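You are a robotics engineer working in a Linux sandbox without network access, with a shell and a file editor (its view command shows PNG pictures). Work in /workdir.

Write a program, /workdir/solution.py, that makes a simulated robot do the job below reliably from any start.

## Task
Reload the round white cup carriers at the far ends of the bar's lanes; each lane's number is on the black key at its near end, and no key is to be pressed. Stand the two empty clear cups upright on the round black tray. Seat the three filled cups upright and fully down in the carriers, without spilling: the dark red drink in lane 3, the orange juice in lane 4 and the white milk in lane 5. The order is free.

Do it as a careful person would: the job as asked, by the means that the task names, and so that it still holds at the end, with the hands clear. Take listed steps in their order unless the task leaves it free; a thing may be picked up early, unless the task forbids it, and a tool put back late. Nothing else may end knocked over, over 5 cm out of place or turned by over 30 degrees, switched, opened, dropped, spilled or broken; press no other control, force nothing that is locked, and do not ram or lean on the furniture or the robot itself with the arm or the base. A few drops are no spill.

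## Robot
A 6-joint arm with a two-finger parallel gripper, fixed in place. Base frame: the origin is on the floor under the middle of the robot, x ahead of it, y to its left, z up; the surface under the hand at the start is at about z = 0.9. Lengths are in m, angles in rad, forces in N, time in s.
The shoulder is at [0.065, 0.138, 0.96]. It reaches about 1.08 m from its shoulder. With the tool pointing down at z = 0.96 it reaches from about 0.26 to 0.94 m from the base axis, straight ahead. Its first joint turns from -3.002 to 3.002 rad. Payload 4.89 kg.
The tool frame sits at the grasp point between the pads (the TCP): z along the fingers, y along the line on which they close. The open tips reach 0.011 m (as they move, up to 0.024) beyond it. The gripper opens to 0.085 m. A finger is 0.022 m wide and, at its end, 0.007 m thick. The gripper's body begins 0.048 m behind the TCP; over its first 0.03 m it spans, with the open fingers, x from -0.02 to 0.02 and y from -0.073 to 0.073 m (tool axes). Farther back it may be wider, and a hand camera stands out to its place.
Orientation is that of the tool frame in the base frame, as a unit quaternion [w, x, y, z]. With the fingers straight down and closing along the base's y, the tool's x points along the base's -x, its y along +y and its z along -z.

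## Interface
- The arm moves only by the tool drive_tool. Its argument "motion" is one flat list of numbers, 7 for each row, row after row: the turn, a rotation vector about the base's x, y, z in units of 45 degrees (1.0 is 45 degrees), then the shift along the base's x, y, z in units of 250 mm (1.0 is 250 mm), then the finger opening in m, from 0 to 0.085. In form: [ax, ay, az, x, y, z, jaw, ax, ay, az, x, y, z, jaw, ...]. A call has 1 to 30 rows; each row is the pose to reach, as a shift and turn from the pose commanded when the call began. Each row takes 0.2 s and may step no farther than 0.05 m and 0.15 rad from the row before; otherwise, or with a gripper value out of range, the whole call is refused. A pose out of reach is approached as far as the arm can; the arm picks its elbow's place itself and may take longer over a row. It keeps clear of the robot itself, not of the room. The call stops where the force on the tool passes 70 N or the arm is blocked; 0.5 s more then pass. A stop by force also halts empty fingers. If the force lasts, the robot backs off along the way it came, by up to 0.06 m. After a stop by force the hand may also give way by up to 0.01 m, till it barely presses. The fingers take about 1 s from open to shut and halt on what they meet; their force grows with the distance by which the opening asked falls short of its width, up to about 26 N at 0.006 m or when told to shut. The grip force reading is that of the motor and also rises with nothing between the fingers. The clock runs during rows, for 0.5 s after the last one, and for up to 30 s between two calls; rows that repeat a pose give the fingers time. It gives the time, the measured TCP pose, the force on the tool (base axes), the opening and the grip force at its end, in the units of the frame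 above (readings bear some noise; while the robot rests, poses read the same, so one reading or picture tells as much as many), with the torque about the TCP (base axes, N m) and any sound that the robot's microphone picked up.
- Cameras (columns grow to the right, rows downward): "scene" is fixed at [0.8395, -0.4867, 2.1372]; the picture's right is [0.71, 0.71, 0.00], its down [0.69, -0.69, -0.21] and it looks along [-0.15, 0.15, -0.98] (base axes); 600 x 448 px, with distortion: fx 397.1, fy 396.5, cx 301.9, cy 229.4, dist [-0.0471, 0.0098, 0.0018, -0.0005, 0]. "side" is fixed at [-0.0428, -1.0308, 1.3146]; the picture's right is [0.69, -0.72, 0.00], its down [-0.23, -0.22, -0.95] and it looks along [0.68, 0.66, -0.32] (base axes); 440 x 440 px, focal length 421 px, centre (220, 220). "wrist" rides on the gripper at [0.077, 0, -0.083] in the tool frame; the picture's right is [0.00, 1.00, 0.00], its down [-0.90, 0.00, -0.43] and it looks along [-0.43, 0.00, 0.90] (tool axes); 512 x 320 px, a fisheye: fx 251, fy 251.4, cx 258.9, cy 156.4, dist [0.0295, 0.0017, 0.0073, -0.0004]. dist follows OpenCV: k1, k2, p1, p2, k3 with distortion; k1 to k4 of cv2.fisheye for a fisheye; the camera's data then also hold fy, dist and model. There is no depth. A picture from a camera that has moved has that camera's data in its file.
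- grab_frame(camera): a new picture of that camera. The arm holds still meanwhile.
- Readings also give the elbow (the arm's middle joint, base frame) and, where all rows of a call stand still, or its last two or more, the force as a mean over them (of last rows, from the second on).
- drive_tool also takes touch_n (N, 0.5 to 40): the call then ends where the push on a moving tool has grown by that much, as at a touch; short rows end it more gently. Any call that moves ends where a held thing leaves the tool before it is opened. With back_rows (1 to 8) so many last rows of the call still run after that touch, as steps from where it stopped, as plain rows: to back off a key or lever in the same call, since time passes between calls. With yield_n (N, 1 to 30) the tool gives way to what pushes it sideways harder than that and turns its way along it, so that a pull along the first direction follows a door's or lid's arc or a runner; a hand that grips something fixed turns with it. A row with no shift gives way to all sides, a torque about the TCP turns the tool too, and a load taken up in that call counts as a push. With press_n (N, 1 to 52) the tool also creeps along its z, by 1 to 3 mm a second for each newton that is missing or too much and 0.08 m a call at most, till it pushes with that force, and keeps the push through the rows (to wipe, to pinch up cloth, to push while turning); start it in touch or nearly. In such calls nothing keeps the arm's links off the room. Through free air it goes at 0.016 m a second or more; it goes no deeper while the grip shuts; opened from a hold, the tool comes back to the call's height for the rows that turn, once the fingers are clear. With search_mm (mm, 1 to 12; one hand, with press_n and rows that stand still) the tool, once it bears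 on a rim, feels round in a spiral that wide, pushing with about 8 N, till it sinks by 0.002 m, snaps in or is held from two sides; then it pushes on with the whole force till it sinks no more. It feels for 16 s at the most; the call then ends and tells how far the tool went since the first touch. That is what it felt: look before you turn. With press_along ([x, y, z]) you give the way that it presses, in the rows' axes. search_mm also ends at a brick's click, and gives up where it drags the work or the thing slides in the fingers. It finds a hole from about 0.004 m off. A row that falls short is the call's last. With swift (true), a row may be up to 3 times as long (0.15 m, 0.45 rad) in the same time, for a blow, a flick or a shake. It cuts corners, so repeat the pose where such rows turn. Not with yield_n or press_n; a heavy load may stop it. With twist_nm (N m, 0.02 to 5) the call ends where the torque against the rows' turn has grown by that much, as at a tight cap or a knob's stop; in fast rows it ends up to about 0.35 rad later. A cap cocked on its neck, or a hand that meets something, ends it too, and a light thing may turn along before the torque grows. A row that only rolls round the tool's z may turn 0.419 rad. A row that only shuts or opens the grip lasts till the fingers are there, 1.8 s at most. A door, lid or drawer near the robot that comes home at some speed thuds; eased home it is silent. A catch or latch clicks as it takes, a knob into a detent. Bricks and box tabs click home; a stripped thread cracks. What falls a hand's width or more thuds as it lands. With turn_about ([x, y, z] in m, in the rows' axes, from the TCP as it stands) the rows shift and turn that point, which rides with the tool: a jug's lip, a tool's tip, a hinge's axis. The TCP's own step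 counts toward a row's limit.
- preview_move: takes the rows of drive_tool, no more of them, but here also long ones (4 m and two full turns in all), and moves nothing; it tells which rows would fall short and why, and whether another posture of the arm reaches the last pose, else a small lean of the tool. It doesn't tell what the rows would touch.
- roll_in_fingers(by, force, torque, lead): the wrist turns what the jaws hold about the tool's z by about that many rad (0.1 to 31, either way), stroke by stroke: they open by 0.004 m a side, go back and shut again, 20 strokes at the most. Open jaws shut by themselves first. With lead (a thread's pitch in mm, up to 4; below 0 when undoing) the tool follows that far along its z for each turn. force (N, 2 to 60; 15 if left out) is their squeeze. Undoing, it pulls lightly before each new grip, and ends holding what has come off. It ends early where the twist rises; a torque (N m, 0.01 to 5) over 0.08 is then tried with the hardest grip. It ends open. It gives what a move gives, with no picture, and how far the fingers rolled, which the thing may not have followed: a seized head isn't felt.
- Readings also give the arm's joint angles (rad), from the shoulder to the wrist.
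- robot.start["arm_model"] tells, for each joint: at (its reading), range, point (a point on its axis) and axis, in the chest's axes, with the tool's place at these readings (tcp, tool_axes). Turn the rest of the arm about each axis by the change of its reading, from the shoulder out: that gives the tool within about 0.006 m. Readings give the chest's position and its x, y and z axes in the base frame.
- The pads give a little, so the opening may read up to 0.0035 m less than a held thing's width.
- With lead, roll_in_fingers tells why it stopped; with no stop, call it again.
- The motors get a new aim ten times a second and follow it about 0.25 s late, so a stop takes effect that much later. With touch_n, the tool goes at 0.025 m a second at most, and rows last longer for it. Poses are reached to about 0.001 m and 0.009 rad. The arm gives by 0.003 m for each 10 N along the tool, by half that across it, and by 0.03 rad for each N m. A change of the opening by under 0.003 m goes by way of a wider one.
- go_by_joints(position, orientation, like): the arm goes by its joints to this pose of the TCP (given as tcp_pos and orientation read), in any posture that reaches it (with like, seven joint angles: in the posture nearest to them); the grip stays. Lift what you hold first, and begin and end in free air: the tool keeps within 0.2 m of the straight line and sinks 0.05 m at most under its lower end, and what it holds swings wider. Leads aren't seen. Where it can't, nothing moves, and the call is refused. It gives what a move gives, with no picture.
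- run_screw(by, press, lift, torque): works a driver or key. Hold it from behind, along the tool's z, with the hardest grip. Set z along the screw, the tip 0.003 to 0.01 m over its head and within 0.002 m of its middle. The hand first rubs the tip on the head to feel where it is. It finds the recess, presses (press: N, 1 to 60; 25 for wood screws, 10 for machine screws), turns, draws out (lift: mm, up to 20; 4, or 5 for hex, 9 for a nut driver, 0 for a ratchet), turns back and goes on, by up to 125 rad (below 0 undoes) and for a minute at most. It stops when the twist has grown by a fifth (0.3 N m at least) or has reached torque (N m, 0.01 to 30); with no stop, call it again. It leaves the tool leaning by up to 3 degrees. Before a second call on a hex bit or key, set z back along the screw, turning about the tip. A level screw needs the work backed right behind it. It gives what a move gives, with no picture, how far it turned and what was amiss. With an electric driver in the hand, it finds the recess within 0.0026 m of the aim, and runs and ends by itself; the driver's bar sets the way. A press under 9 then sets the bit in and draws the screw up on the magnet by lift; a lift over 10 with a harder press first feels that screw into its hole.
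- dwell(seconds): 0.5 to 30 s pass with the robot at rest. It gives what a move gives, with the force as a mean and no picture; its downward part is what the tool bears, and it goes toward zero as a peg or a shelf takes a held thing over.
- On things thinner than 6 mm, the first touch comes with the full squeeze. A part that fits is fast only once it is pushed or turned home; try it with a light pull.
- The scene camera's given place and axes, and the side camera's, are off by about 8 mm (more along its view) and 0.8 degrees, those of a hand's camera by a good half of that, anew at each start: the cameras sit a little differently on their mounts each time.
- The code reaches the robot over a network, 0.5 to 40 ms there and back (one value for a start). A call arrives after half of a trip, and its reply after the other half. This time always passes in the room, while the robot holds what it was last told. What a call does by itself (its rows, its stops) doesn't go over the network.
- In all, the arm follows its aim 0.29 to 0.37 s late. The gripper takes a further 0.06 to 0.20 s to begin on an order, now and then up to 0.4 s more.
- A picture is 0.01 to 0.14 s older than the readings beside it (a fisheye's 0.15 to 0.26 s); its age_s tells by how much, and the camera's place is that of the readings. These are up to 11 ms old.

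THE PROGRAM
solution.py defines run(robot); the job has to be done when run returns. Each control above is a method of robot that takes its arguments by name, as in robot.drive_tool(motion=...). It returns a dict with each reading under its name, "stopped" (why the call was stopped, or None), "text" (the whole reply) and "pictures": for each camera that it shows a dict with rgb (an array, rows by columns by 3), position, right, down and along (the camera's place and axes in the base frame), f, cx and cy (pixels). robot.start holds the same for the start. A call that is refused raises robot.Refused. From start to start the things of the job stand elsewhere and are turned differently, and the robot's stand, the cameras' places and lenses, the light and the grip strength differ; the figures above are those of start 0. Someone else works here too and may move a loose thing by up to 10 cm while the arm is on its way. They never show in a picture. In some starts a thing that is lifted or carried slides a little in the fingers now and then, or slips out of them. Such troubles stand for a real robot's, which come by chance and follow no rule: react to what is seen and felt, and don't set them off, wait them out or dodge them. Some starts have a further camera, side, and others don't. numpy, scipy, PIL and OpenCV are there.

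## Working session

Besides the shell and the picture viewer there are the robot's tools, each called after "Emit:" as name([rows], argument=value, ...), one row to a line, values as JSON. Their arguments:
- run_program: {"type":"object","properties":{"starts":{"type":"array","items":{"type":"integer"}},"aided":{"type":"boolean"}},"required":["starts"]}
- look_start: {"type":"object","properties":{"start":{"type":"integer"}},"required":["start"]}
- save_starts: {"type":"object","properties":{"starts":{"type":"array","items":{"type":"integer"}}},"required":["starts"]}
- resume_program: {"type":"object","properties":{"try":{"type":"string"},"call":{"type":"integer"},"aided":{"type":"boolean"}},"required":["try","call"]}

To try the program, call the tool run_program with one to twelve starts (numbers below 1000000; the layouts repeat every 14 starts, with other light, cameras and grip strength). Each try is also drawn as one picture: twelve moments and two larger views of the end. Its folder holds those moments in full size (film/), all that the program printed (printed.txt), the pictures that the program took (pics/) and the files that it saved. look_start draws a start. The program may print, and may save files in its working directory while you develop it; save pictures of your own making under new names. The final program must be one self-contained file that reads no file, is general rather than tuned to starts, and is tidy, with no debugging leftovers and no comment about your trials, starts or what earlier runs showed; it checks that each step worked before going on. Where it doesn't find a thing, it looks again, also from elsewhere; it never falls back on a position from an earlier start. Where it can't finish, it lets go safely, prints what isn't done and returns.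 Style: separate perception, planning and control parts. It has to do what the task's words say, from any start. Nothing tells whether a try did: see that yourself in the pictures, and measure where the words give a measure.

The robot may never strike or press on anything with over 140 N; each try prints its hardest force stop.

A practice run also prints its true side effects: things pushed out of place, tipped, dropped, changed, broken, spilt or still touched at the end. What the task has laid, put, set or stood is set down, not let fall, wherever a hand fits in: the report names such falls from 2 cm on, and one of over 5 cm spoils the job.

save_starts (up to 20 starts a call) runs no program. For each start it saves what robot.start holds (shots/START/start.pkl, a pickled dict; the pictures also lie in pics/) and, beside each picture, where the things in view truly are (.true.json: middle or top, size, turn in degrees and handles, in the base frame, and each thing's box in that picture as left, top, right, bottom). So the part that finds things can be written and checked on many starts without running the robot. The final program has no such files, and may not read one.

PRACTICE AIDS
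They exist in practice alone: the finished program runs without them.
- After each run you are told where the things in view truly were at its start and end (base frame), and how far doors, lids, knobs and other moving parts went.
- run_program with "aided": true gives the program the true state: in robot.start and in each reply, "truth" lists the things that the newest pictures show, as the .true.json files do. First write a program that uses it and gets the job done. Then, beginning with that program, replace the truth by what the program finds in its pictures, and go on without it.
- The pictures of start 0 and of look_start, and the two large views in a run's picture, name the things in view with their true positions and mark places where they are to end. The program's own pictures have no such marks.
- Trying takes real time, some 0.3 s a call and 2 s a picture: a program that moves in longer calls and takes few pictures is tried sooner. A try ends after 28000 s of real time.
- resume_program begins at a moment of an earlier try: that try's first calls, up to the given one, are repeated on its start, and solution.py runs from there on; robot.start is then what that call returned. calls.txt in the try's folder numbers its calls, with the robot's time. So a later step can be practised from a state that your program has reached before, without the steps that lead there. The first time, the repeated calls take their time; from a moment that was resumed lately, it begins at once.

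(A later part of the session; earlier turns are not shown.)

```bash
cd /workdir && cat runs/011_start0/trace.txt | head -150; echo ------; cat runs/011_start8/trace.txt | head -50; cat runs/011_start8/printed.txt; cat dev/tail.py dev/build.sh dev/lib.py
```

```text
28.8 7 find_mount tour [-0.0024 -0.0021 -0.0042 -0.0007]
28.8 7 find_tray survey [ 0.43  -0.525  0.904]
38.9 8 key [0.342 0.058 0.907] [(0.86, 4), (0.78, 8)]
38.9 8 counter_edge read_keys [0.301 0.058 0.9  ]
46.5 9 key [ 0.348 -0.236  0.907] [(0.89, 5), (0.82, 6)]
55.8 10 key [0.344 0.336 0.907] [(0.91, 3), (0.8, 8)]
66.7 11 fit_carrier find_carrier (array([1.0032, 0.1195, 0.896 ]), np.float64(0.7230291944919495))
66.7 11 upright_cups [0.9967 0.1171 0.9029] lean 0.0 s 0.22 err [-8.3 -2.9  6.9] true tilt 0
74.4 12 fit_carrier find_carrier (array([ 1.0104, -0.1502,  0.896 ]), np.float64(0.7580157055657712))
74.4 12 upright_cups [ 1.0094 -0.1494  0.8987] lean 0.0 s 0.35 err [-2.6  0.6  2.7] true tilt 0
74.4 12   drink milk 0.053500000000000006 [0.74 0.73 0.41 0.05]
83.4 13 fit_carrier find_carrier (array([0.9929, 0.3754, 0.896 ]), np.float64(0.7131292984933522))
83.4 13 upright_cups [0.9894 0.3634 0.9003] lean 0.0 s 0.08 err [-15.6 243.4   4.3] true tilt 0
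99.1 14 upright_cups [ 0.8723 -0.4995  0.8973] lean 0.0 s 0.39 err [ 0.3  0.5 -2.7] true tilt 0
99.1 14   drink milk 0.06000000000000001 [0.96 0.88 0.47 0.01]
101.9 15 upright_cups [ 0.8035 -0.6707  0.8967] lean 0.0 s 0.32 err [ 1.5  0.3 -3.3] true tilt 0
101.9 15 upright_cups [ 0.8171 -0.7463  0.8962] lean 0.0 s 0.06 err [ 15.1 -75.3  -3.8] true tilt 0
101.9 15   drink orange juice 0.05600000000000001 [1.   0.1  0.51 0.02]
104.4 16 upright_cups [ 0.7112 -0.5573  0.8983] lean 0.0 s 0.17 err [ 0.2  0.7 -1.7] true tilt 0
113.6 17 upright_cups [0.2371 0.2323 0.8999] lean 0.0 s 0.05 err [-767.9  112.3    3.9] true tilt 0
113.6 17 upright_cups [0.3085 0.3313 0.898 ] lean 0.0 s 0.07 err [-696.5  211.3    2. ] true tilt 0
113.6 17 upright_cups [0.1896 0.3064 0.8997] lean 0.0 s 0.06 err [-815.4  186.4    3.7] true tilt 0
118.1 18 upright_cups [ 0.3897 -0.1443  0.9016] lean 0.0 s 0.06 err [-321.3  413.7    1.6] true tilt 0
118.1 18 upright_cups [ 0.323  -0.1651  0.9008] lean 0.0 s 0.02 err [-388.   392.9    0.8] true tilt 0
122.0 19 upright_cups [ 0.486  -0.5832  0.9003] lean 0.0 s 0.08 err [-225.   -25.2    0.3] true tilt 0
122.0 19 upright_cups [ 0.4779 -0.5054  0.8944] lean 0.0 s 0.04 err [-233.1   52.6   -5.6] true tilt 0
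153.5 28 find_mount tour [-0.0023 -0.0015 -0.0045 -0.0006]
174.0 29 upright_cups [ 0.7111 -0.5577  0.8987] lean 0.0 s 0.16 err [ 0.1  0.3 -1.3] true tilt 0
174.0 29 upright_cups [ 0.7133 -0.6361  0.8965] lean 0.0 s 0.04 err [  2.3 -78.1  -3.5] true tilt 0
174.0 29 upright_cups [ 0.7587 -0.4994  0.8977] lean 0.0 s 0.04 err [47.7 58.6 -2.3] true tilt 0
176.8 30 upright_cups [ 0.8722 -0.5002  0.8982] lean 0.0 s 0.4 err [ 0.2 -0.2 -1.8] true tilt 0
176.8 30   drink milk 0.05850000000000001 [0.95 0.87 0.48 0.  ]
188.7 31 upright_cups [0.9807 0.6324 0.8967] lean 0.0 s 0.1 err [-24.3 512.4   0.7] true tilt 0
188.7 31 upright_cups [0.989  0.7824 0.8944] lean 0.0 s 0.08 err [-16.  662.4  -1.6] true tilt 0
188.7 31 upright_cups [0.9099 0.6823 0.9039] lean 0.0 s 0.05 err [-95.1 562.3   7.9] true tilt 0
200.3 32 upright_cups [0.227  0.0155 0.895 ] lean 0.0 s 0.07 err [-484.   573.5   -5. ] true tilt 0
200.3 32 upright_cups [0.3259 0.0596 0.8967] lean 0.0 s 0.07 err [-679.1  -60.4    0.7] true tilt 0
200.3 32 upright_cups [ 0.2649 -0.0508  0.9012] lean 0.0 s 0.06 err [-446.1  507.2    1.2] true tilt 0
200.3 32 upright_cups [0.2659 0.0996 0.9027] lean 0.0 s 0.04 err [-739.1  -20.4    6.7] true tilt 0
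204.0 33 upright_cups [0.3045 0.3287 0.897 ] lean 0.0 s 0.07 err [-700.5  208.7    1. ] true tilt 0
204.0 33 upright_cups [0.2337 0.253  0.9059] lean 0.0 s 0.09 err [-771.3  133.     9.9] true tilt 0
207.6 34 upright_cups [0.1588 0.5583 0.9044] lean 0.0 s 0.11 err [-846.2  438.3    8.4] true tilt 0
207.6 34 upright_cups [0.2276 0.5567 0.903 ] lean 0.0 s 0.11 err [-777.4  436.7    7. ] true tilt 0
217.3 35 upright_cups [ 0.9729 -0.1485  0.9004] lean 0.0 s 0.17 err [-39.1   1.5   4.4] true tilt 0
217.3 35 upright_cups [ 0.8987 -0.157   0.8963] lean 0.0 s 0.06 err [-113.3   -7.     0.3] true tilt 0
217.3 35 upright_cups [ 0.9338 -0.0943  0.9018] lean 0.0 s 0.06 err [-78.2  55.7   5.8] true tilt 0
217.3 35 upright_cups [ 1.0012 -0.0125  0.9057] lean 0.0 s 0.05 err [  -3.8 -132.5    9.7] true tilt 0
219.5 36 upright_cups [1.0048 0.1194 0.8944] lean 0.0 s 0.35 err [-0.2 -0.6 -1.6] true tilt 0
219.5 36 upright_cups [ 0.9678 -0.1529  0.9002] lean 0.0 s 0.19 err [-44.2  -2.9   4.2] true tilt 0
219.5 36 upright_cups [0.9636 0.0242 0.9021] lean 0.0 s 0.14 err [-41.4 -95.8   6.1] true tilt 0
219.5 36 upright_cups [ 0.8742 -0.0928  0.8999] lean 0.0 s 0.06 err [-137.8   57.2    3.9] true tilt 0
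219.5 36   drink milk 0.051500000000000004 [0.59 0.6  0.41 0.2 ]
224.5 37 fit_carrier check_goal (array([ 1.0107, -0.1509,  0.896 ]), np.float64(0.6860684803380888))
224.5 37 check_goal [ 1.0116 -0.15    0.8952] lean 0.0 s 0.38 err [-0.4 -0.  -0.8] true tilt 0
232.5 38 fit_carrier check_goal (array([ 1.0102, -0.1504,  0.896 ]), np.float64(0.653111414021446))
232.5 38 check_goal [ 1.0115 -0.15    0.8956] lean 0.0 s 0.37 err [-0.5  0.  -0.4] true tilt 0
240.5 39 fit_carrier check_goal (array([ 1.0104, -0.1504,  0.896 ]), np.float64(0.6195023379220801))
240.5 39 check_goal [ 1.0116 -0.1501  0.8953] lean 0.0 s 0.39 err [-0.4 -0.1 -0.7] true tilt 0
------
28.4 7 find_mount tour [ 0.0041  0.0023 -0.01    0.005 ]
28.4 7 find_tray survey [ 0.47   -0.8151  0.904 ]
38.1 8 key [0.35  0.002 0.907] [(0.87, 4), (0.81, 8)]
38.1 8 counter_edge read_keys [0.303 0.002 0.9  ]
45.5 9 key [ 0.348 -0.288  0.907] [(0.88, 5), (0.82, 6)]
54.4 10 key [0.35  0.292 0.907] [(0.9, 3), (0.81, 8)]
64.6 11 fit_carrier find_carrier (array([1.0047, 0.0697, 0.896 ]), np.float64(0.6136719690881218))
64.6 11 upright_cups [0.9951 0.0546 0.8985] lean 0.0 s 0.11 err [ -9.9 -15.4   2.5] true tilt 0
72.5 12 fit_carrier find_carrier (array([ 1.0121, -0.2006,  0.896 ]), np.float64(0.6701385075303545))
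72.5 12 upright_cups [ 1.0121 -0.1995  0.8968] lean 0.0 s 0.37 err [0.1 0.5 0.8] true tilt 0
72.5 12   drink milk 0.052000000000000005 [0.72 0.74 0.41 0.03]
81.8 13 fit_carrier find_carrier (array([0.9949, 0.3264, 0.896 ]), np.float64(0.7029960331923252))
81.8 13 upright_cups [0.9856 0.3205 0.8951] lean 0.0 s 0.07 err [-19.4 250.5  -0.9] true tilt 0
98.1 14 upright_cups [ 0.8695 -0.5417  0.8941] lean 0.0 s 0.29 err [ 4.5 -2.7 -5.9] true tilt 0
100.5 15 upright_cups [ 0.9492 -0.4276  0.9018] lean 0.0 s 0.39 err [-0.8 -0.6  1.8] true tilt 0
100.5 15   drink milk 0.06000000000000001 [0.85 0.76 0.43 0.03]
104.4 16 upright_cups [ 0.5594 -0.4583  0.8998] lean 0.0 s 0.14 err [-0.6 -1.3 -0.2] true tilt 0
110.4 17 upright_cups [0.2409 0.2267 0.9035] lean 0.0 s 0.06 err [-319.1  683.7    3.5] true tilt 0
110.4 17 upright_cups [0.3114 0.2975 0.905 ] lean 0.0 s 0.05 err [-693.6  227.5    9. ] true tilt 0
110.4 17 upright_cups [0.2406 0.3282 0.9051] lean 0.0 s 0.07 err [-764.4  258.2    9.1] true tilt 0
114.2 17 STOP None ["out of reach, approached as far as the arm can: row 14 (row 14: the arm would meet the robot's body; short by 0.012 m and 0.035 rad)"] [0.2337, -0.1978, 1.0686] [0.2, 0.1, -0.3] 0.1
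Stopped: the arm fell short of a pose
Not done: first empty cup, second empty cup, red drink, orange juice, milk


import pickle as _pickle, traceback as _tb
_run=run; _LOG=[]; _F=open('trace.txt','w'); _S={}
def _pos(t): return np.array(t.get('centre',t.get('top')))
def _say(*a): print(_S.get('t'),len(_LOG),*a,file=_F,flush=True)
class _Rec:
    def __init__(s,r): s.r=r; s.start=r.start; s.Refused=r.Refused; s.last=r.start; _S['T']=r.start.get('truth')
    def drive_tool(s,**k):
        s.last=d=s.r.drive_tool(**k); _S['t']=d['time']
        x=[l for l in d['text'].split('\n') if 'leant' in l or 'hear' in l or 'reach' in l]
        if d['stopped'] or x: _say('STOP',d['stopped'],x,d['tcp_pos'],d['force'],d['grip_force'])
        return d
    def grab_frame(s,**k):
        d=s.r.grab_frame(**k); _S['T']=d.get('truth'); st=[f.name for f in _tb.extract_stack()]
        _LOG.append(('/'.join(n for n in st[st.index('work')+1:-2] if n not in('shift_cup',)) if 'work' in st else 'x',k['camera'],d,s.last)); return d
    def __getattr__(s,n): return getattr(s.r,n)
def _wrap(name):
    f=globals()[name]
    def g(*a,**k):
        r=f(*a,**k); who=_tb.extract_stack()[-2].name
        if name=='fit_cup':
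            c,s=r; T=[t for t in _S['T'] or [] if t['name'] in('plastic cup','cup of red drink')]; e=''
            if T:
                t=min(T,key=lambda t:gap(_pos(t),c.point(.041))); e=f"err {((c.point(.041)-_pos(t))*1e3).round(1)} true tilt {t['tilt']}"
            _say(who,c.foot.round(4),'lean',np.degrees(c.lean).round(1),'s',round(float(s),2),e,*(['F',a[6]] if len(a)>6 else []))
        elif name=='with_drink': _say('  drink',r.drink,r.level,np.round(a[0].dbg,2) if hasattr(a[0],'dbg') else '')
        elif name=='digit_scores': _say('key',a[1].round(3),sorted([(round(float(v),2),d) for d,v in r.items()])[:-3:-1])
        else: _say(name,who,r)
        return r
    globals()[name]=g
for _n in('fit_cup','with_drink','fit_carrier','find_tray','counter_edge','find_mount','digit_scores','lying_cup'): _wrap(_n)
def run(robot):
    np.set_printoptions(precision=4,suppress=True,linewidth=200)
    try: _run(_Rec(robot))
    finally: _pickle.dump((robot.start,_LOG),open('log.pkl','wb'))
#!/bin/bash
cd /workdir
if [ "$1" = final ]; then cat src/*.py > solution.py; else cat src/*.py dev/tail.py > solution.py; fi
python3 -m py_compile solution.py && wc -l solution.py
import sys,glob,pickle,numpy as np,cv2
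np.set_printoptions(precision=3,suppress=True,linewidth=170)
exec(''.join(open(f).read() for f in sorted(glob.glob('/workdir/src/*.py'))).replace('from dataclasses import','import sys; from dataclasses import'))
def load(run): return pickle.load(open(f'/workdir/runs/{run}/log.pkl','rb'))
def pos(t): return np.array(t.get('centre',t.get('top')))
iscup=lambda n:n in('plastic cup','cup of red drink')
def near(T,p,f=iscup): return min([t for t in T if f(t['name'])],key=lambda t:gap(pos(t),p))
def views(run):
    st,log=load(run); L=[(t,d,r) for t,c,d,r in log if c=='wrist']
    S=[x for x in L if x[0] in('survey','mid','seatfar3','seatfar4') or x[0][0]=='s' and len(x[0])==2] or [('',st,st)]
    m=find_mount([d['pictures']['wrist'] for t,d,r in S],Pose.from_reading(S[-1][2]),S[-1][2]['gripper_width'])
    return m,{t:(View(d['pictures']['wrist'],Pose.from_reading(r),m),d.get('truth'),r) for t,d,r in L}
FULL=['003_start3','003_start7','003_start9','005_start1','005_start4','005_start5','005_start8','005_start10','005_start11']
def overlay(v,cups,size=380,span=.062,rings=None,label=''):
    c=v.project(cups[0][0].point(.06)); h=span/v.pixel_size(cups[0][0].point(.083)); k=size/2/h
    A=np.array([[k,0,size/2-k*c[0]],[0,k,size/2-k*c[1]]]); im=cv2.warpAffine(v.picture['rgb'][:,:,::-1],A,(size,size),flags=cv2.INTER_CUBIC)
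    for cup,col in cups:
        for r in rings or (CUP_RIM,CUP_STEP,drink_top(cup.level) if cup.level else CUP_BASE):
            for u in v.project(cup.point(r.height)+r.radius*spokes(cup.axis,16)): cv2.circle(im,tuple((A@np.r_[u,1]).round().astype(int)),1,col,-1)
    cv2.putText(im,label,(3,12),0,.42,(0,140,0),1); return im
def save(ims,cols,name='a'):
    ims=ims+[ims[0]*0]*(-len(ims)%cols); cv2.imwrite(f'/workdir/view/{name}.png',np.vstack([np.hstack(ims[i:i+cols]) for i in range(0,len(ims),cols)]))
```

```bash
cd /workdir && cat src/a_base.py src/b_view.py src/c_things.py
```

```text
"""Reload the bar's cup carriers: empty cups go on the tray, each drink into its lane.

Parts: geometry, perception (pictures to things), planning (reach, clearance, places),
control (the hand's moves) and the job that ties them together.
"""
import itertools
from dataclasses import dataclass, field, replace
from functools import cached_property

import cv2
import numpy as np
from scipy.optimize import least_squares
from scipy.spatial.transform import Rotation

rad = np.radians
UP = np.array([0.0, 0.0, 1.0])

LANE_OF = {"red drink": 3, "orange juice": 4, "milk": 5}
COUNTER_Z = 0.9


# ------------------------------------------------------------------ geometry

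def unit(v):
    return v / (np.linalg.norm(v, axis=-1, keepdims=True) + 1e-12)


def heading(angle):
    return np.stack([np.cos(angle), np.sin(angle), np.zeros_like(angle)], -1)


def gap(a, b):
    """Level distance between points."""
    return np.linalg.norm(a[..., :2] - b[..., :2], axis=-1)


def at_height(p, z):
    return np.array([p[0], p[1], z])


def spokes(axis, count):
    """Unit vectors that go round an axis (or round each of several)."""
    first = unit(np.cross(axis, [0.31, 0.62, 0.45]))
    second = np.cross(axis, first)
    turn = np.arange(count)[:, None] * 2 * np.pi / count
    return first[..., None, :] * np.cos(turn) + second[..., None, :] * np.sin(turn)


@dataclass(frozen=True, eq=False)
class Pose:
    """A tool pose. Pointing down, the camera's side faces the azimuth; tilt swings the
    fingers toward the azimuth and lean swings them across it."""
    p: np.ndarray
    azimuth: float
    tilt: float
    lean: float = 0.0

    @cached_property
    def axes(self):
        turn = Rotation.from_euler("ZXY", [self.azimuth, self.lean, -self.tilt])
        return turn.as_matrix() * [1, -1, -1]

    def shifted(self, shift):
        return replace(self, p=self.p + shift)

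    def backed(self, distance):
        return self.shifted(-distance * self.axes[:, 2])

    @staticmethod
    def from_reading(reading):
        w, x, y, z = reading["orientation"]
        axes = Rotation.from_quat([x, y, z, w]).as_matrix() * [1, -1, -1]
        azimuth, lean, pitch = Rotation.from_matrix(axes).as_euler("ZXY")
        return Pose(np.array(reading["tcp_pos"], float), azimuth, -pitch, lean)


# ------------------------------------------------------------------ perception: pictures

SECTORS = 12


def all_round(evidence, seen, axis):
    """Sums a ring's evidence over its sectors so that an even spread beats one strong arc."""
    return (np.sqrt(evidence * seen).sum(axis) / np.maximum(seen.sum(axis), 0.65)) ** 2


def pick(image, uv):
    """Image values at fractional pixel places of any array shape."""
    flat = uv.reshape(-1, 2).astype(np.float32)
    rows = np.vstack([flat, np.zeros((-len(flat) % 1000, 2), np.float32)]).reshape(-1, 1000, 2)
    values = cv2.remap(image, rows, None, cv2.INTER_LINEAR, borderMode=cv2.BORDER_REPLICATE)
    return values.reshape(-1, *image.shape[2:])[:len(flat)].reshape(*uv.shape[:-1], *image.shape[2:])


def maximise(score, guess, span, step):
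    """The best point of a grid round the guess, refined by ever finer steps."""
    step = np.array(step, float)
    ticks = [np.arange(-round(s / h), round(s / h) + 1) * h for s, h in zip(span, step)]
    points = guess + np.stack(np.meshgrid(*ticks), -1).reshape(-1, len(step))
    values = np.concatenate([score(points[i:i + 3000]) for i in range(0, len(points), 3000)])
    best = points[values.argmax()]
    moves = np.array(list(itertools.product((0, -1, 1), repeat=len(step))))
    for halving in range(1, 4):
        for _ in range(4):
            values = score(best + moves * step / 2 ** halving)
            best = best + moves[values.argmax()] * step / 2 ** halving
            if not values.argmax():
                break
    return best, values.max()


@dataclass(frozen=True)
class Ring:
    """A circular band on a thing, at a height over the thing's foot. Its kind is "clear"
    (plastic: dark on white, bright on black), "bright", any "edge" or a "dark" disc's edge."""
    height: float
    radius: float
    width: float
    kind: str

    def probes(self, pixel):
        """Outward offsets just outside and just inside the band's two borders."""
        inner, outer = max(self.width / 2 - 1.3 * pixel, 0), max(self.width / 2 + 1.3 * pixel, 1.9 * pixel)
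        return (-outer, -inner, inner, outer) if self.kind in ("clear", "bright") else (-outer, outer)

    def contrast(self, shades):
        """From the shades at the probes to evidence between 0 and 1."""
        if self.kind == "dark":
            step, half = shades[1] - shades[0], 0.6
        elif self.kind == "edge":
            step, half = np.abs(shades[1] - shades[0]), 0.15
        else:
            rises = shades[1] - shades[0], shades[2] - shades[3]
            step, half = np.minimum(*rises), 0.03
            if self.kind == "clear":
                behind = (shades[0] + shades[3]) / 2
                step = np.maximum(step * (behind < -0.3), -np.maximum(*rises) * (behind > -0.65))
        step = np.maximum(step, 0)
        return step / (step + half)


class View:
    """A wrist picture. The mount is the camera's small shift and roll in tool axes."""

    def __init__(self, picture, pose, mount):
        self.picture, self.pose = picture, pose
        self.rgb = picture["rgb"].astype(np.float32)
        self.origin = picture["position"] + pose.axes @ mount[:3]
        axes = np.array([picture[name] for name in ("right", "down", "along")], float)
        self.axes = Rotation.from_rotvec([0, 0, mount[3]]).as_matrix() @ axes
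        self.focal = np.array([picture["f"], picture.get("fy", picture["f"])])
        shade = np.log(cv2.GaussianBlur(self.rgb.mean(2), (0, 0), 0.7) + 12)
        self.shade = shade - np.float32(np.percentile(shade[::4, ::4], 80))  # log brightness, white at 0

    def project(self, points):
        ray = (points - self.origin) @ self.axes.T
        across = np.hypot(ray[..., 0], ray[..., 1]) + 1e-12
        angle = np.arctan2(across, ray[..., 2])
        bent = angle * np.polyval([*self.picture["dist"][3::-1], 1], angle * angle)
        return ray[..., :2] * (bent / across)[..., None] * self.focal + [self.picture["cx"], self.picture["cy"]]

    def pixel_size(self, point):
        return np.linalg.norm(point - self.origin, axis=-1) / self.focal[0]

    def in_frame(self, uv):
        return ((uv > 2) & (uv < np.array(self.rgb.shape[1::-1]) - 3)).all(-1)

    def shows(self, points):
        """Which points are in the frame and not behind the open gripper."""
        eye = (self.origin - self.pose.p) @ self.pose.axes
        ray = (points - self.origin) @ self.pose.axes
        clear = self.in_frame(self.project(points))
        for face in (0.018, -0.014):
            part = (face - eye[0]) / np.minimum(ray[..., 0], -1e-9)
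            y, z = np.abs(eye[1] + part * ray[..., 1]), eye[2] + part * ray[..., 2]
            finger = (y > 0.039) & (y < 0.06) & (z < 0.015)
            links = (y > 0.025) & (y < 0.08) & (z < -0.018)
            clear &= ~((part < 1) & (finger | links | (z < -0.045)))
        return clear

    def ring_score(self, ring, foot, axis, dent=0.0):
        """Evidence for the ring on things with these feet and axes, judged by short arcs.
        The fingers may have dented the ring by that part of its width."""
        centre, ways, closing = foot + ring.height * axis, spokes(axis, 8 * SECTORS), self.pose.axes[:, 1]
        ways = ways - dent * (ways @ closing)[..., None] * closing
        uv = self.project(centre[..., None, :] + ring.radius * ways)
        normal = unit((np.roll(uv, 1, -2) - np.roll(uv, -1, -2))[..., ::-1] * [1, -1])
        normal *= np.sign(((uv - uv.mean(-2, keepdims=True)) * normal).sum((-1, -2)))[..., None, None]
        pixel = self.pixel_size(centre.reshape(-1, 3).mean(0))
        arcs = (*uv.shape[:-2], SECTORS, 2, 4)
        evidence = ring.contrast([pick(self.shade, uv + offset / pixel * normal).reshape(arcs).mean(-1)
                                  for offset in ring.probes(pixel)])
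        seen = self.in_frame(uv).reshape(arcs).all(-1) / (2 * SECTORS)
        return all_round((evidence * seen).sum(-1), seen.sum(-1), -1)

    def ring_map(self, ring, feet, count=48):
        """Evidence for an upright thing's ring over a level grid of feet, and the part of
        the ring that is in view."""
        points = feet + ring.height * UP
        cell = gap(feet[0, 0], feet[0, 1])
        top, shown = pick(self.shade, self.project(points)), self.shows(points).astype(np.float32)
        probes = ring.probes(0.8 * cell)

        def moved(image, way, distance):
            shift = np.c_[np.eye(2), -way[:2] * distance / cell]
            return cv2.warpAffine(image, shift, image.shape[::-1], borderMode=cv2.BORDER_REPLICATE)

        evidence, seen = np.zeros((2, SECTORS, *top.shape), np.float32)
        for i, way in enumerate(spokes(UP, count)):
            visible = moved(shown, way, ring.radius)
            across = [moved(top, way, ring.radius + offset) for offset in probes]
            evidence[i * SECTORS // count] += visible * ring.contrast(across)
            seen[i * SECTORS // count] += visible
        return all_round(evidence / count, seen / count, 0), seen.sum(0) / count


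def find_mount(pictures, pose, opening):
    """The camera's offset from its stated place, from the outline of the open fingers.
    The fingers keep their place in all pictures, so the brightest values frame them best."""
    half, tip, side = opening / 2 - 0.0005, 0.009, 0.011
    marks = []
    for s in (-1, 1):
        marks += [([side, s * (half + y), tip], [0, 1, 0], [1, 0, 1]) for y in np.linspace(0.001, 0.005, 6)]
        marks += [([x, s * half, tip], [1, 0, 0], [0, -s, 0]) for x in np.linspace(-0.007, 0.009, 10)]
        marks += [([-side, s * half, z], [0, 0, 1], [0, -s, 0]) for z in np.linspace(-0.02, 0.004, 12)]
    points, along, outward = np.array(marks).transpose(1, 0, 2) @ pose.axes.T
    points = points + pose.p
    picture = dict(pictures[-1], rgb=np.max([p["rgb"] for p in pictures], 0))
    stated = View(picture, pose, np.zeros(4))
    uv = stated.project(points)
    normal = unit((stated.project(points + 1e-3 * along) - uv)[:, ::-1] * [1, -1])
    normal *= np.sign(((stated.project(points + 1e-3 * outward) - uv) * normal).sum(1))[:, None]

    def outline_score(shifts):
        uv = stated.project(points - (shifts @ stated.axes)[:, None])
        return np.clip(pick(stated.shade, uv + 2 * normal) - pick(stated.shade, uv - 2 * normal), 0, 1).mean(1)

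    shift, _ = maximise(outline_score, np.zeros(3), [0.02] * 3, [0.001, 0.001, 0.002])
    mount = np.r_[shift @ stated.axes @ pose.axes, 0]
    offsets = np.linspace(-4, 4, 33)
    for _ in range(3):
        uv = View(picture, pose, mount).project(points)
        profile = np.exp(pick(stated.shade, uv[:, None] + offsets[:, None] * normal[:, None]))
        rise = np.gradient(profile, axis=1).clip(0) ** 3
        edge = uv + (rise @ offsets / (rise.sum(1) + 1e-9))[:, None] * normal

        def misfit(m):
            return np.r_[((View(picture, pose, m).project(points) - edge) * normal).sum(1) * 2, m[3] / 0.006]

        mount = least_squares(misfit, mount, loss="soft_l1", x_scale=0.002).x
    return mount


# ------------------------------------------------------------------ perception: things

CUP_RIM = Ring(0.082, 0.0388, 0.0035, "clear")
CUP_STEP = Ring(0.067, 0.0358, 0.0012, "clear")
CUP_BASE = Ring(0.003, 0.0265, 0.0012, "clear")
CARRIER_LIP = Ring(0.010, 0.0387, 0.002, "bright")
CARRIER_FLOOR = Ring(0.0, 0.0295, 0.002, "edge")
TRAY_RIM = Ring(0.018, 0.175, 0.009, "dark")
KEY_CAP = Ring(0.0, 0.015, 0.011, "dark")
SEAT_Z, TRAY_Z, KEY_Z = COUNTER_Z - 0.004, COUNTER_Z + 0.004, COUNTER_Z + 0.007
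LYING_MIDDLE, LYING_RADIUS = 0.041, 0.032  # a lying cup's middle: along its axis, over the ground
DENT_PER_NEWTON = 0.0047
CUP_SEEN = 0.3  # the least score of a cup that is taken to be there

DIGIT_STROKES = {  # on a grid 4 wide and 8 high, from the top left
    1: [0.5, 1, 2.3, 0, 2.3, 8],
    2: [0, 1, 1.5, 0, 3, 0.2, 3.8, 1.8, 3.3, 3.6, 0, 8, 4, 8],
    3: [0, 0.5, 2, 0, 3.6, 1, 3.5, 2.8, 1.4, 3.8, 3.4, 4.4, 4, 6, 3.2, 7.6, 1.8, 8, 0, 7.4],
    4: [3.1, 8, 3.1, 0, -0.2, 5.8, 4.4, 5.8],
    5: [3.6, 0, 0.5, 0, 0.3, 3.4, 2.2, 3.1, 3.7, 4.2, 3.9, 6.2, 3, 7.7, 1.6, 8, 0, 7.4],
    6: [3.6, 0.3, 2, 0, 0.5, 1.5, 0, 5, 0.7, 7.5, 2.2, 8, 3.8, 6.8, 3.8, 4.4, 2.2, 3.2, 0.2, 4.4],
    7: [0, 0, 4, 0, 1.4, 8],
    8: [2, 3.8, 0.4, 2.6, 0.4, 0.9, 2, 0, 3.6, 0.9, 3.6, 2.6, 0, 5.2, 0.2, 7.2, 2, 8, 3.8, 7.2, 4, 5.2, 2, 3.8],
    9: [0.4, 7.7, 2, 8, 3.5, 6.5, 4, 3, 3.3, 0.5, 1.8, 0, 0.2, 1.2, 0.2, 3.6, 1.8, 4.8, 3.8, 3.6],
}


@dataclass(frozen=True, eq=False)
class Cup:
    """A cup: the middle of its foot, its axis toward the mouth, its drink and the drink's level."""
    foot: np.ndarray
    axis: np.ndarray = field(default_factory=UP.copy)
    drink: str = None
    level: float = None

    @property
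    def lean(self):
        return np.arccos(np.clip(self.axis[2], -1, 1))

    def point(self, height):
        return self.foot + height * self.axis

    def carried(self, start, end):
        """Where the cup is once the tool that holds it has gone from one pose to another."""
        turn = end.axes @ start.axes.T
        return replace(self, foot=end.p + turn @ (self.foot - start.p), axis=turn @ self.axis)


def drink_top(level):
    return Ring(level, 0.0262 + 0.1 * level, 0.0, "edge")


def level_grid(centre, half, cell):
    """Points of a level square round the centre; columns run along x and rows along y."""
    ticks = np.arange(-round(half / cell), round(half / cell) + 1) * cell
    return centre + np.stack([*np.meshgrid(ticks, ticks), np.zeros((len(ticks), len(ticks)))], -1)


def peaks(evidence, grid, least, spacing=0.07, count=12):
    """The places of a map's local maxima, best first."""
    evidence, found = evidence.copy(), []
    while evidence.max() > least and len(found) < count:
        found.append(grid[np.unravel_index(evidence.argmax(), evidence.shape)])
        evidence[gap(grid, found[-1]) < spacing] = 0
    return found


def fused_map(views, grid, ring):
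    """The views' mean evidence for a ring, over that of the texture round it. Nearer and
    fuller sights count for more."""
    cell = gap(grid[0, 0], grid[0, 1])
    slack = np.ones((2 * round(0.003 / cell) + 1,) * 2)
    total, weights = np.zeros((2, *grid.shape[:2]))
    for view in views:
        near = gap(grid, view.origin) < 0.5 + ring.radius
        part = np.ix_(near.any(1), near.any(0))
        if min(grid[part].shape[:2]) < 2:
            continue
        evidence, seen = view.ring_map(ring, grid[part])
        evidence -= cv2.GaussianBlur(evidence, (0, 0), max(0.25 * ring.radius, 2 * ring.width) / cell)
        weight = seen ** 2 * (0.4 / np.linalg.norm(grid[part] - view.origin, axis=-1)) ** 4
        total[part] += weight * cv2.dilate(evidence.clip(0), slack)
        weights[part] += weight
    return total / (weights + 0.05)


def cup_spots(views, around, reach, count=12):
    """Likely feet of upright cups, best first."""
    grid = level_grid(at_height(around, COUNTER_Z), reach + 0.05, 0.002 if reach > 0.3 else 0.0015)
    rim, drink = fused_map(views, grid, CUP_RIM), fused_map(views, grid, drink_top(0.064))
    return peaks((rim + np.sqrt(rim * drink)) * (gap(grid, around) < reach), grid, 0.1, count=count)


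def fit_cup(views, cup, reach, depth, pitch=0.0, roll=0.0, squeeze=0.0):
    """The cup's pose that fits the views best, and its score. The cup may be off by reach
    across the last view and by depth along it, and turned by pitch about the closing line
    and by roll across it. Squeeze is the grip force on it."""
    last, pivot = views[-1], cup.point(CUP_STEP.height)
    sight, closing = unit(pivot - last.origin), last.pose.axes[:, 1]
    ways = np.array([unit(np.cross(closing, sight)), closing, sight])
    turns = np.array([unit(np.cross(cup.axis, closing)), closing])
    cell, dent = max(1.3 * last.pixel_size(pivot), 0.0008), DENT_PER_NEWTON * squeeze

    def posed(x):
        axis = unit(cup.axis + x[..., 3:] @ turns) if x.shape[-1] > 3 else cup.axis
        return pivot + x[..., :3] @ ways - CUP_STEP.height * axis, axis

    def mouth_score(x):
        return np.mean([view.ring_score(ring, *posed(x), dent) for view in views for ring in (CUP_RIM, CUP_STEP)], 0)

    def score(x):
        foot, axis = posed(x)
        if cup.level:
            lower = [0.25 * view.ring_score(drink_top(cup.level), foot + cup.level * (axis - UP), UP, dent)
                     for view in views]
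        else:
            lower = [0.5 * view.ring_score(CUP_BASE, foot, axis) for view in views]
        return mouth_score(x) + np.mean(lower, 0) - 0.1 * np.linalg.norm(x[..., 3:], axis=-1)

    x, _ = maximise(score if cup.level else mouth_score, np.zeros(3), [reach, reach, depth], [cell, cell, 0.002])
    if pitch:
        x, _ = maximise(score, np.r_[x, 0, 0], [2 * cell, cell, 0.003, pitch, roll], [cell, cell, 0.0015, 0.04, 0.04])
    foot, axis = posed(x)
    return replace(cup, foot=foot, axis=axis), mouth_score(x)


def with_drink(view, cup):
    """The upright cup with the drink that its colour and rings tell of."""
    pixels = view.rgb.reshape(-1, 3)
    white = np.median(pixels[pixels.sum(1) >= np.percentile(pixels.sum(1), 70)], 0)
    disc = cup.point(0.06) + np.linspace(0.004, 0.024, 6)[:, None, None] * spokes(UP, 24)
    red, _, blue = np.median(pick(view.rgb, view.project(disc)).reshape(-1, 3), 0) / white
    levels = np.arange(0.05, 0.074, 0.0005)
    tops = [view.ring_score(drink_top(level), cup.foot, UP) for level in levels]
    view.dbg = (red, blue, max(tops), view.ring_score(CUP_BASE, cup.foot, UP))
    if blue < 0.6 * red:
        drink = "orange juice" if red > 0.55 else "red drink"
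    elif red > 0.55 and max(tops) > 1.5 * view.ring_score(CUP_BASE, cup.foot, UP):
        drink = "milk"
    else:
        return replace(cup, drink=None, level=None)
    return replace(cup, drink=drink, level=levels[np.argmax(tops)])


def upright_cups(view, around, reach):
    """The upright cups that one near view shows round a place."""
    fits = [fit_cup([view], Cup(spot), 0.006, 0.004) for spot in cup_spots([view], around, reach, count=4)]
    return [with_drink(view, cup) for cup, score in fits if score > CUP_SEEN]


def fit_carrier(view, seat, reach):
    """The middle of a carrier's floor, and the score of its lip."""
    def score(shift):
        foot = seat + shift @ np.eye(3)[:2]
        return view.ring_score(CARRIER_LIP, foot, UP) + 0.3 * view.ring_score(CARRIER_FLOOR, foot, UP)

    shift, _ = maximise(score, np.zeros(2), [reach, reach], [0.001, 0.001])
    return seat + [*shift, 0], view.ring_score(CARRIER_LIP, seat + [*shift, 0], UP)


def carrier_spots(views, key, forward):
    """Likely places of the carrier at the far end of the lane that begins at this key."""
    grid = level_grid(at_height(key + 0.65 * forward, SEAT_Z), 0.3, 0.002)
    in_lane = (np.abs((grid - key) @ np.cross(UP, forward)) < 0.12) & ((grid - key) @ forward > 0.4)
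    return peaks(fused_map(views, grid, CARRIER_LIP) * in_lane, grid, 0.02, count=3)


def find_tray(views, around, reach):
    """The middle of the tray's floor, or None."""
    grid = level_grid(at_height(around, COUNTER_Z), reach + 0.25, 0.005)
    found = peaks(fused_map(views, grid, TRAY_RIM) * (gap(grid, around) < reach), grid, 0.17, count=1)
    return at_height(found[0], TRAY_Z) if found else None


def key_row(views, around, reach):
    """The black keys, which stand in one row along the bar, clearest first."""
    grid = level_grid(at_height(around, KEY_Z), reach, 0.002)
    evidence = fused_map(views, grid, KEY_CAP)
    spots = peaks(evidence, grid, 0.25)
    rows = [[p for p in spots if abs((p - a) @ np.cross(unit(b - a), UP)) < 0.015]
            for a, b in itertools.combinations(spots[:4], 2)]
    return max(rows, key=lambda row: sum(evidence[gap(grid, p) < 0.001].max() - 0.25 for p in row), default=[])


def digit_scores(view, key, forward):
    """How well each digit matches the one on this key; forward is the digit's up."""
    cell = 0.00025
    ticks = np.arange(-80, 81)[:, None] * cell
    patch = pick(view.rgb.mean(2), view.project(key - ticks[:, None] * forward + ticks * np.cross(forward, UP)))
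    scores = {}
    for digit, strokes in DIGIT_STROKES.items():
        mark = np.zeros((48, 40), np.float32)
        cv2.polylines(mark, [np.int32(np.reshape(strokes, (-1, 2)) * [4.5, 4] + [11, 8])], False, 1.0, 5)
        mark = cv2.GaussianBlur(mark, (0, 0), 0.7 * view.pixel_size(key) / cell)
        scores[digit] = cv2.matchTemplate(patch, mark, cv2.TM_CCOEFF_NORMED).max()
    return scores


def number_keys(readings, forward):
    """Lane number to key, from (key, digit scores) pairs; numbers run on along the row."""
    if len(readings) < 2:
        return {}
    places = np.array([key @ np.cross(UP, forward) for key, _ in readings])
    steps = np.round((places - places.min()) / np.diff(np.sort(places)).min()).astype(int)
    numbers = max((first + sign * steps for first in DIGIT_STROKES for sign in (1, -1)),
                  key=lambda numbers: sum(scores.get(n, 0) for n, (_, scores) in zip(numbers, readings)))
    return {int(n): key for n, (key, _) in zip(numbers, readings)}


def counter_edge(view, key, forward):
    """A point of the counter's near edge, behind this key, or None."""
    line = at_height(key, COUNTER_Z) - np.arange(0.022, 0.12, 0.001)[:, None] * forward
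    dark = (pick(view.shade, view.project(line)) < -0.6) & view.shows(line)
    return line[dark.argmax()] if dark.any() else None


def lying_cup(views, around, reach, tray):
    return None
```

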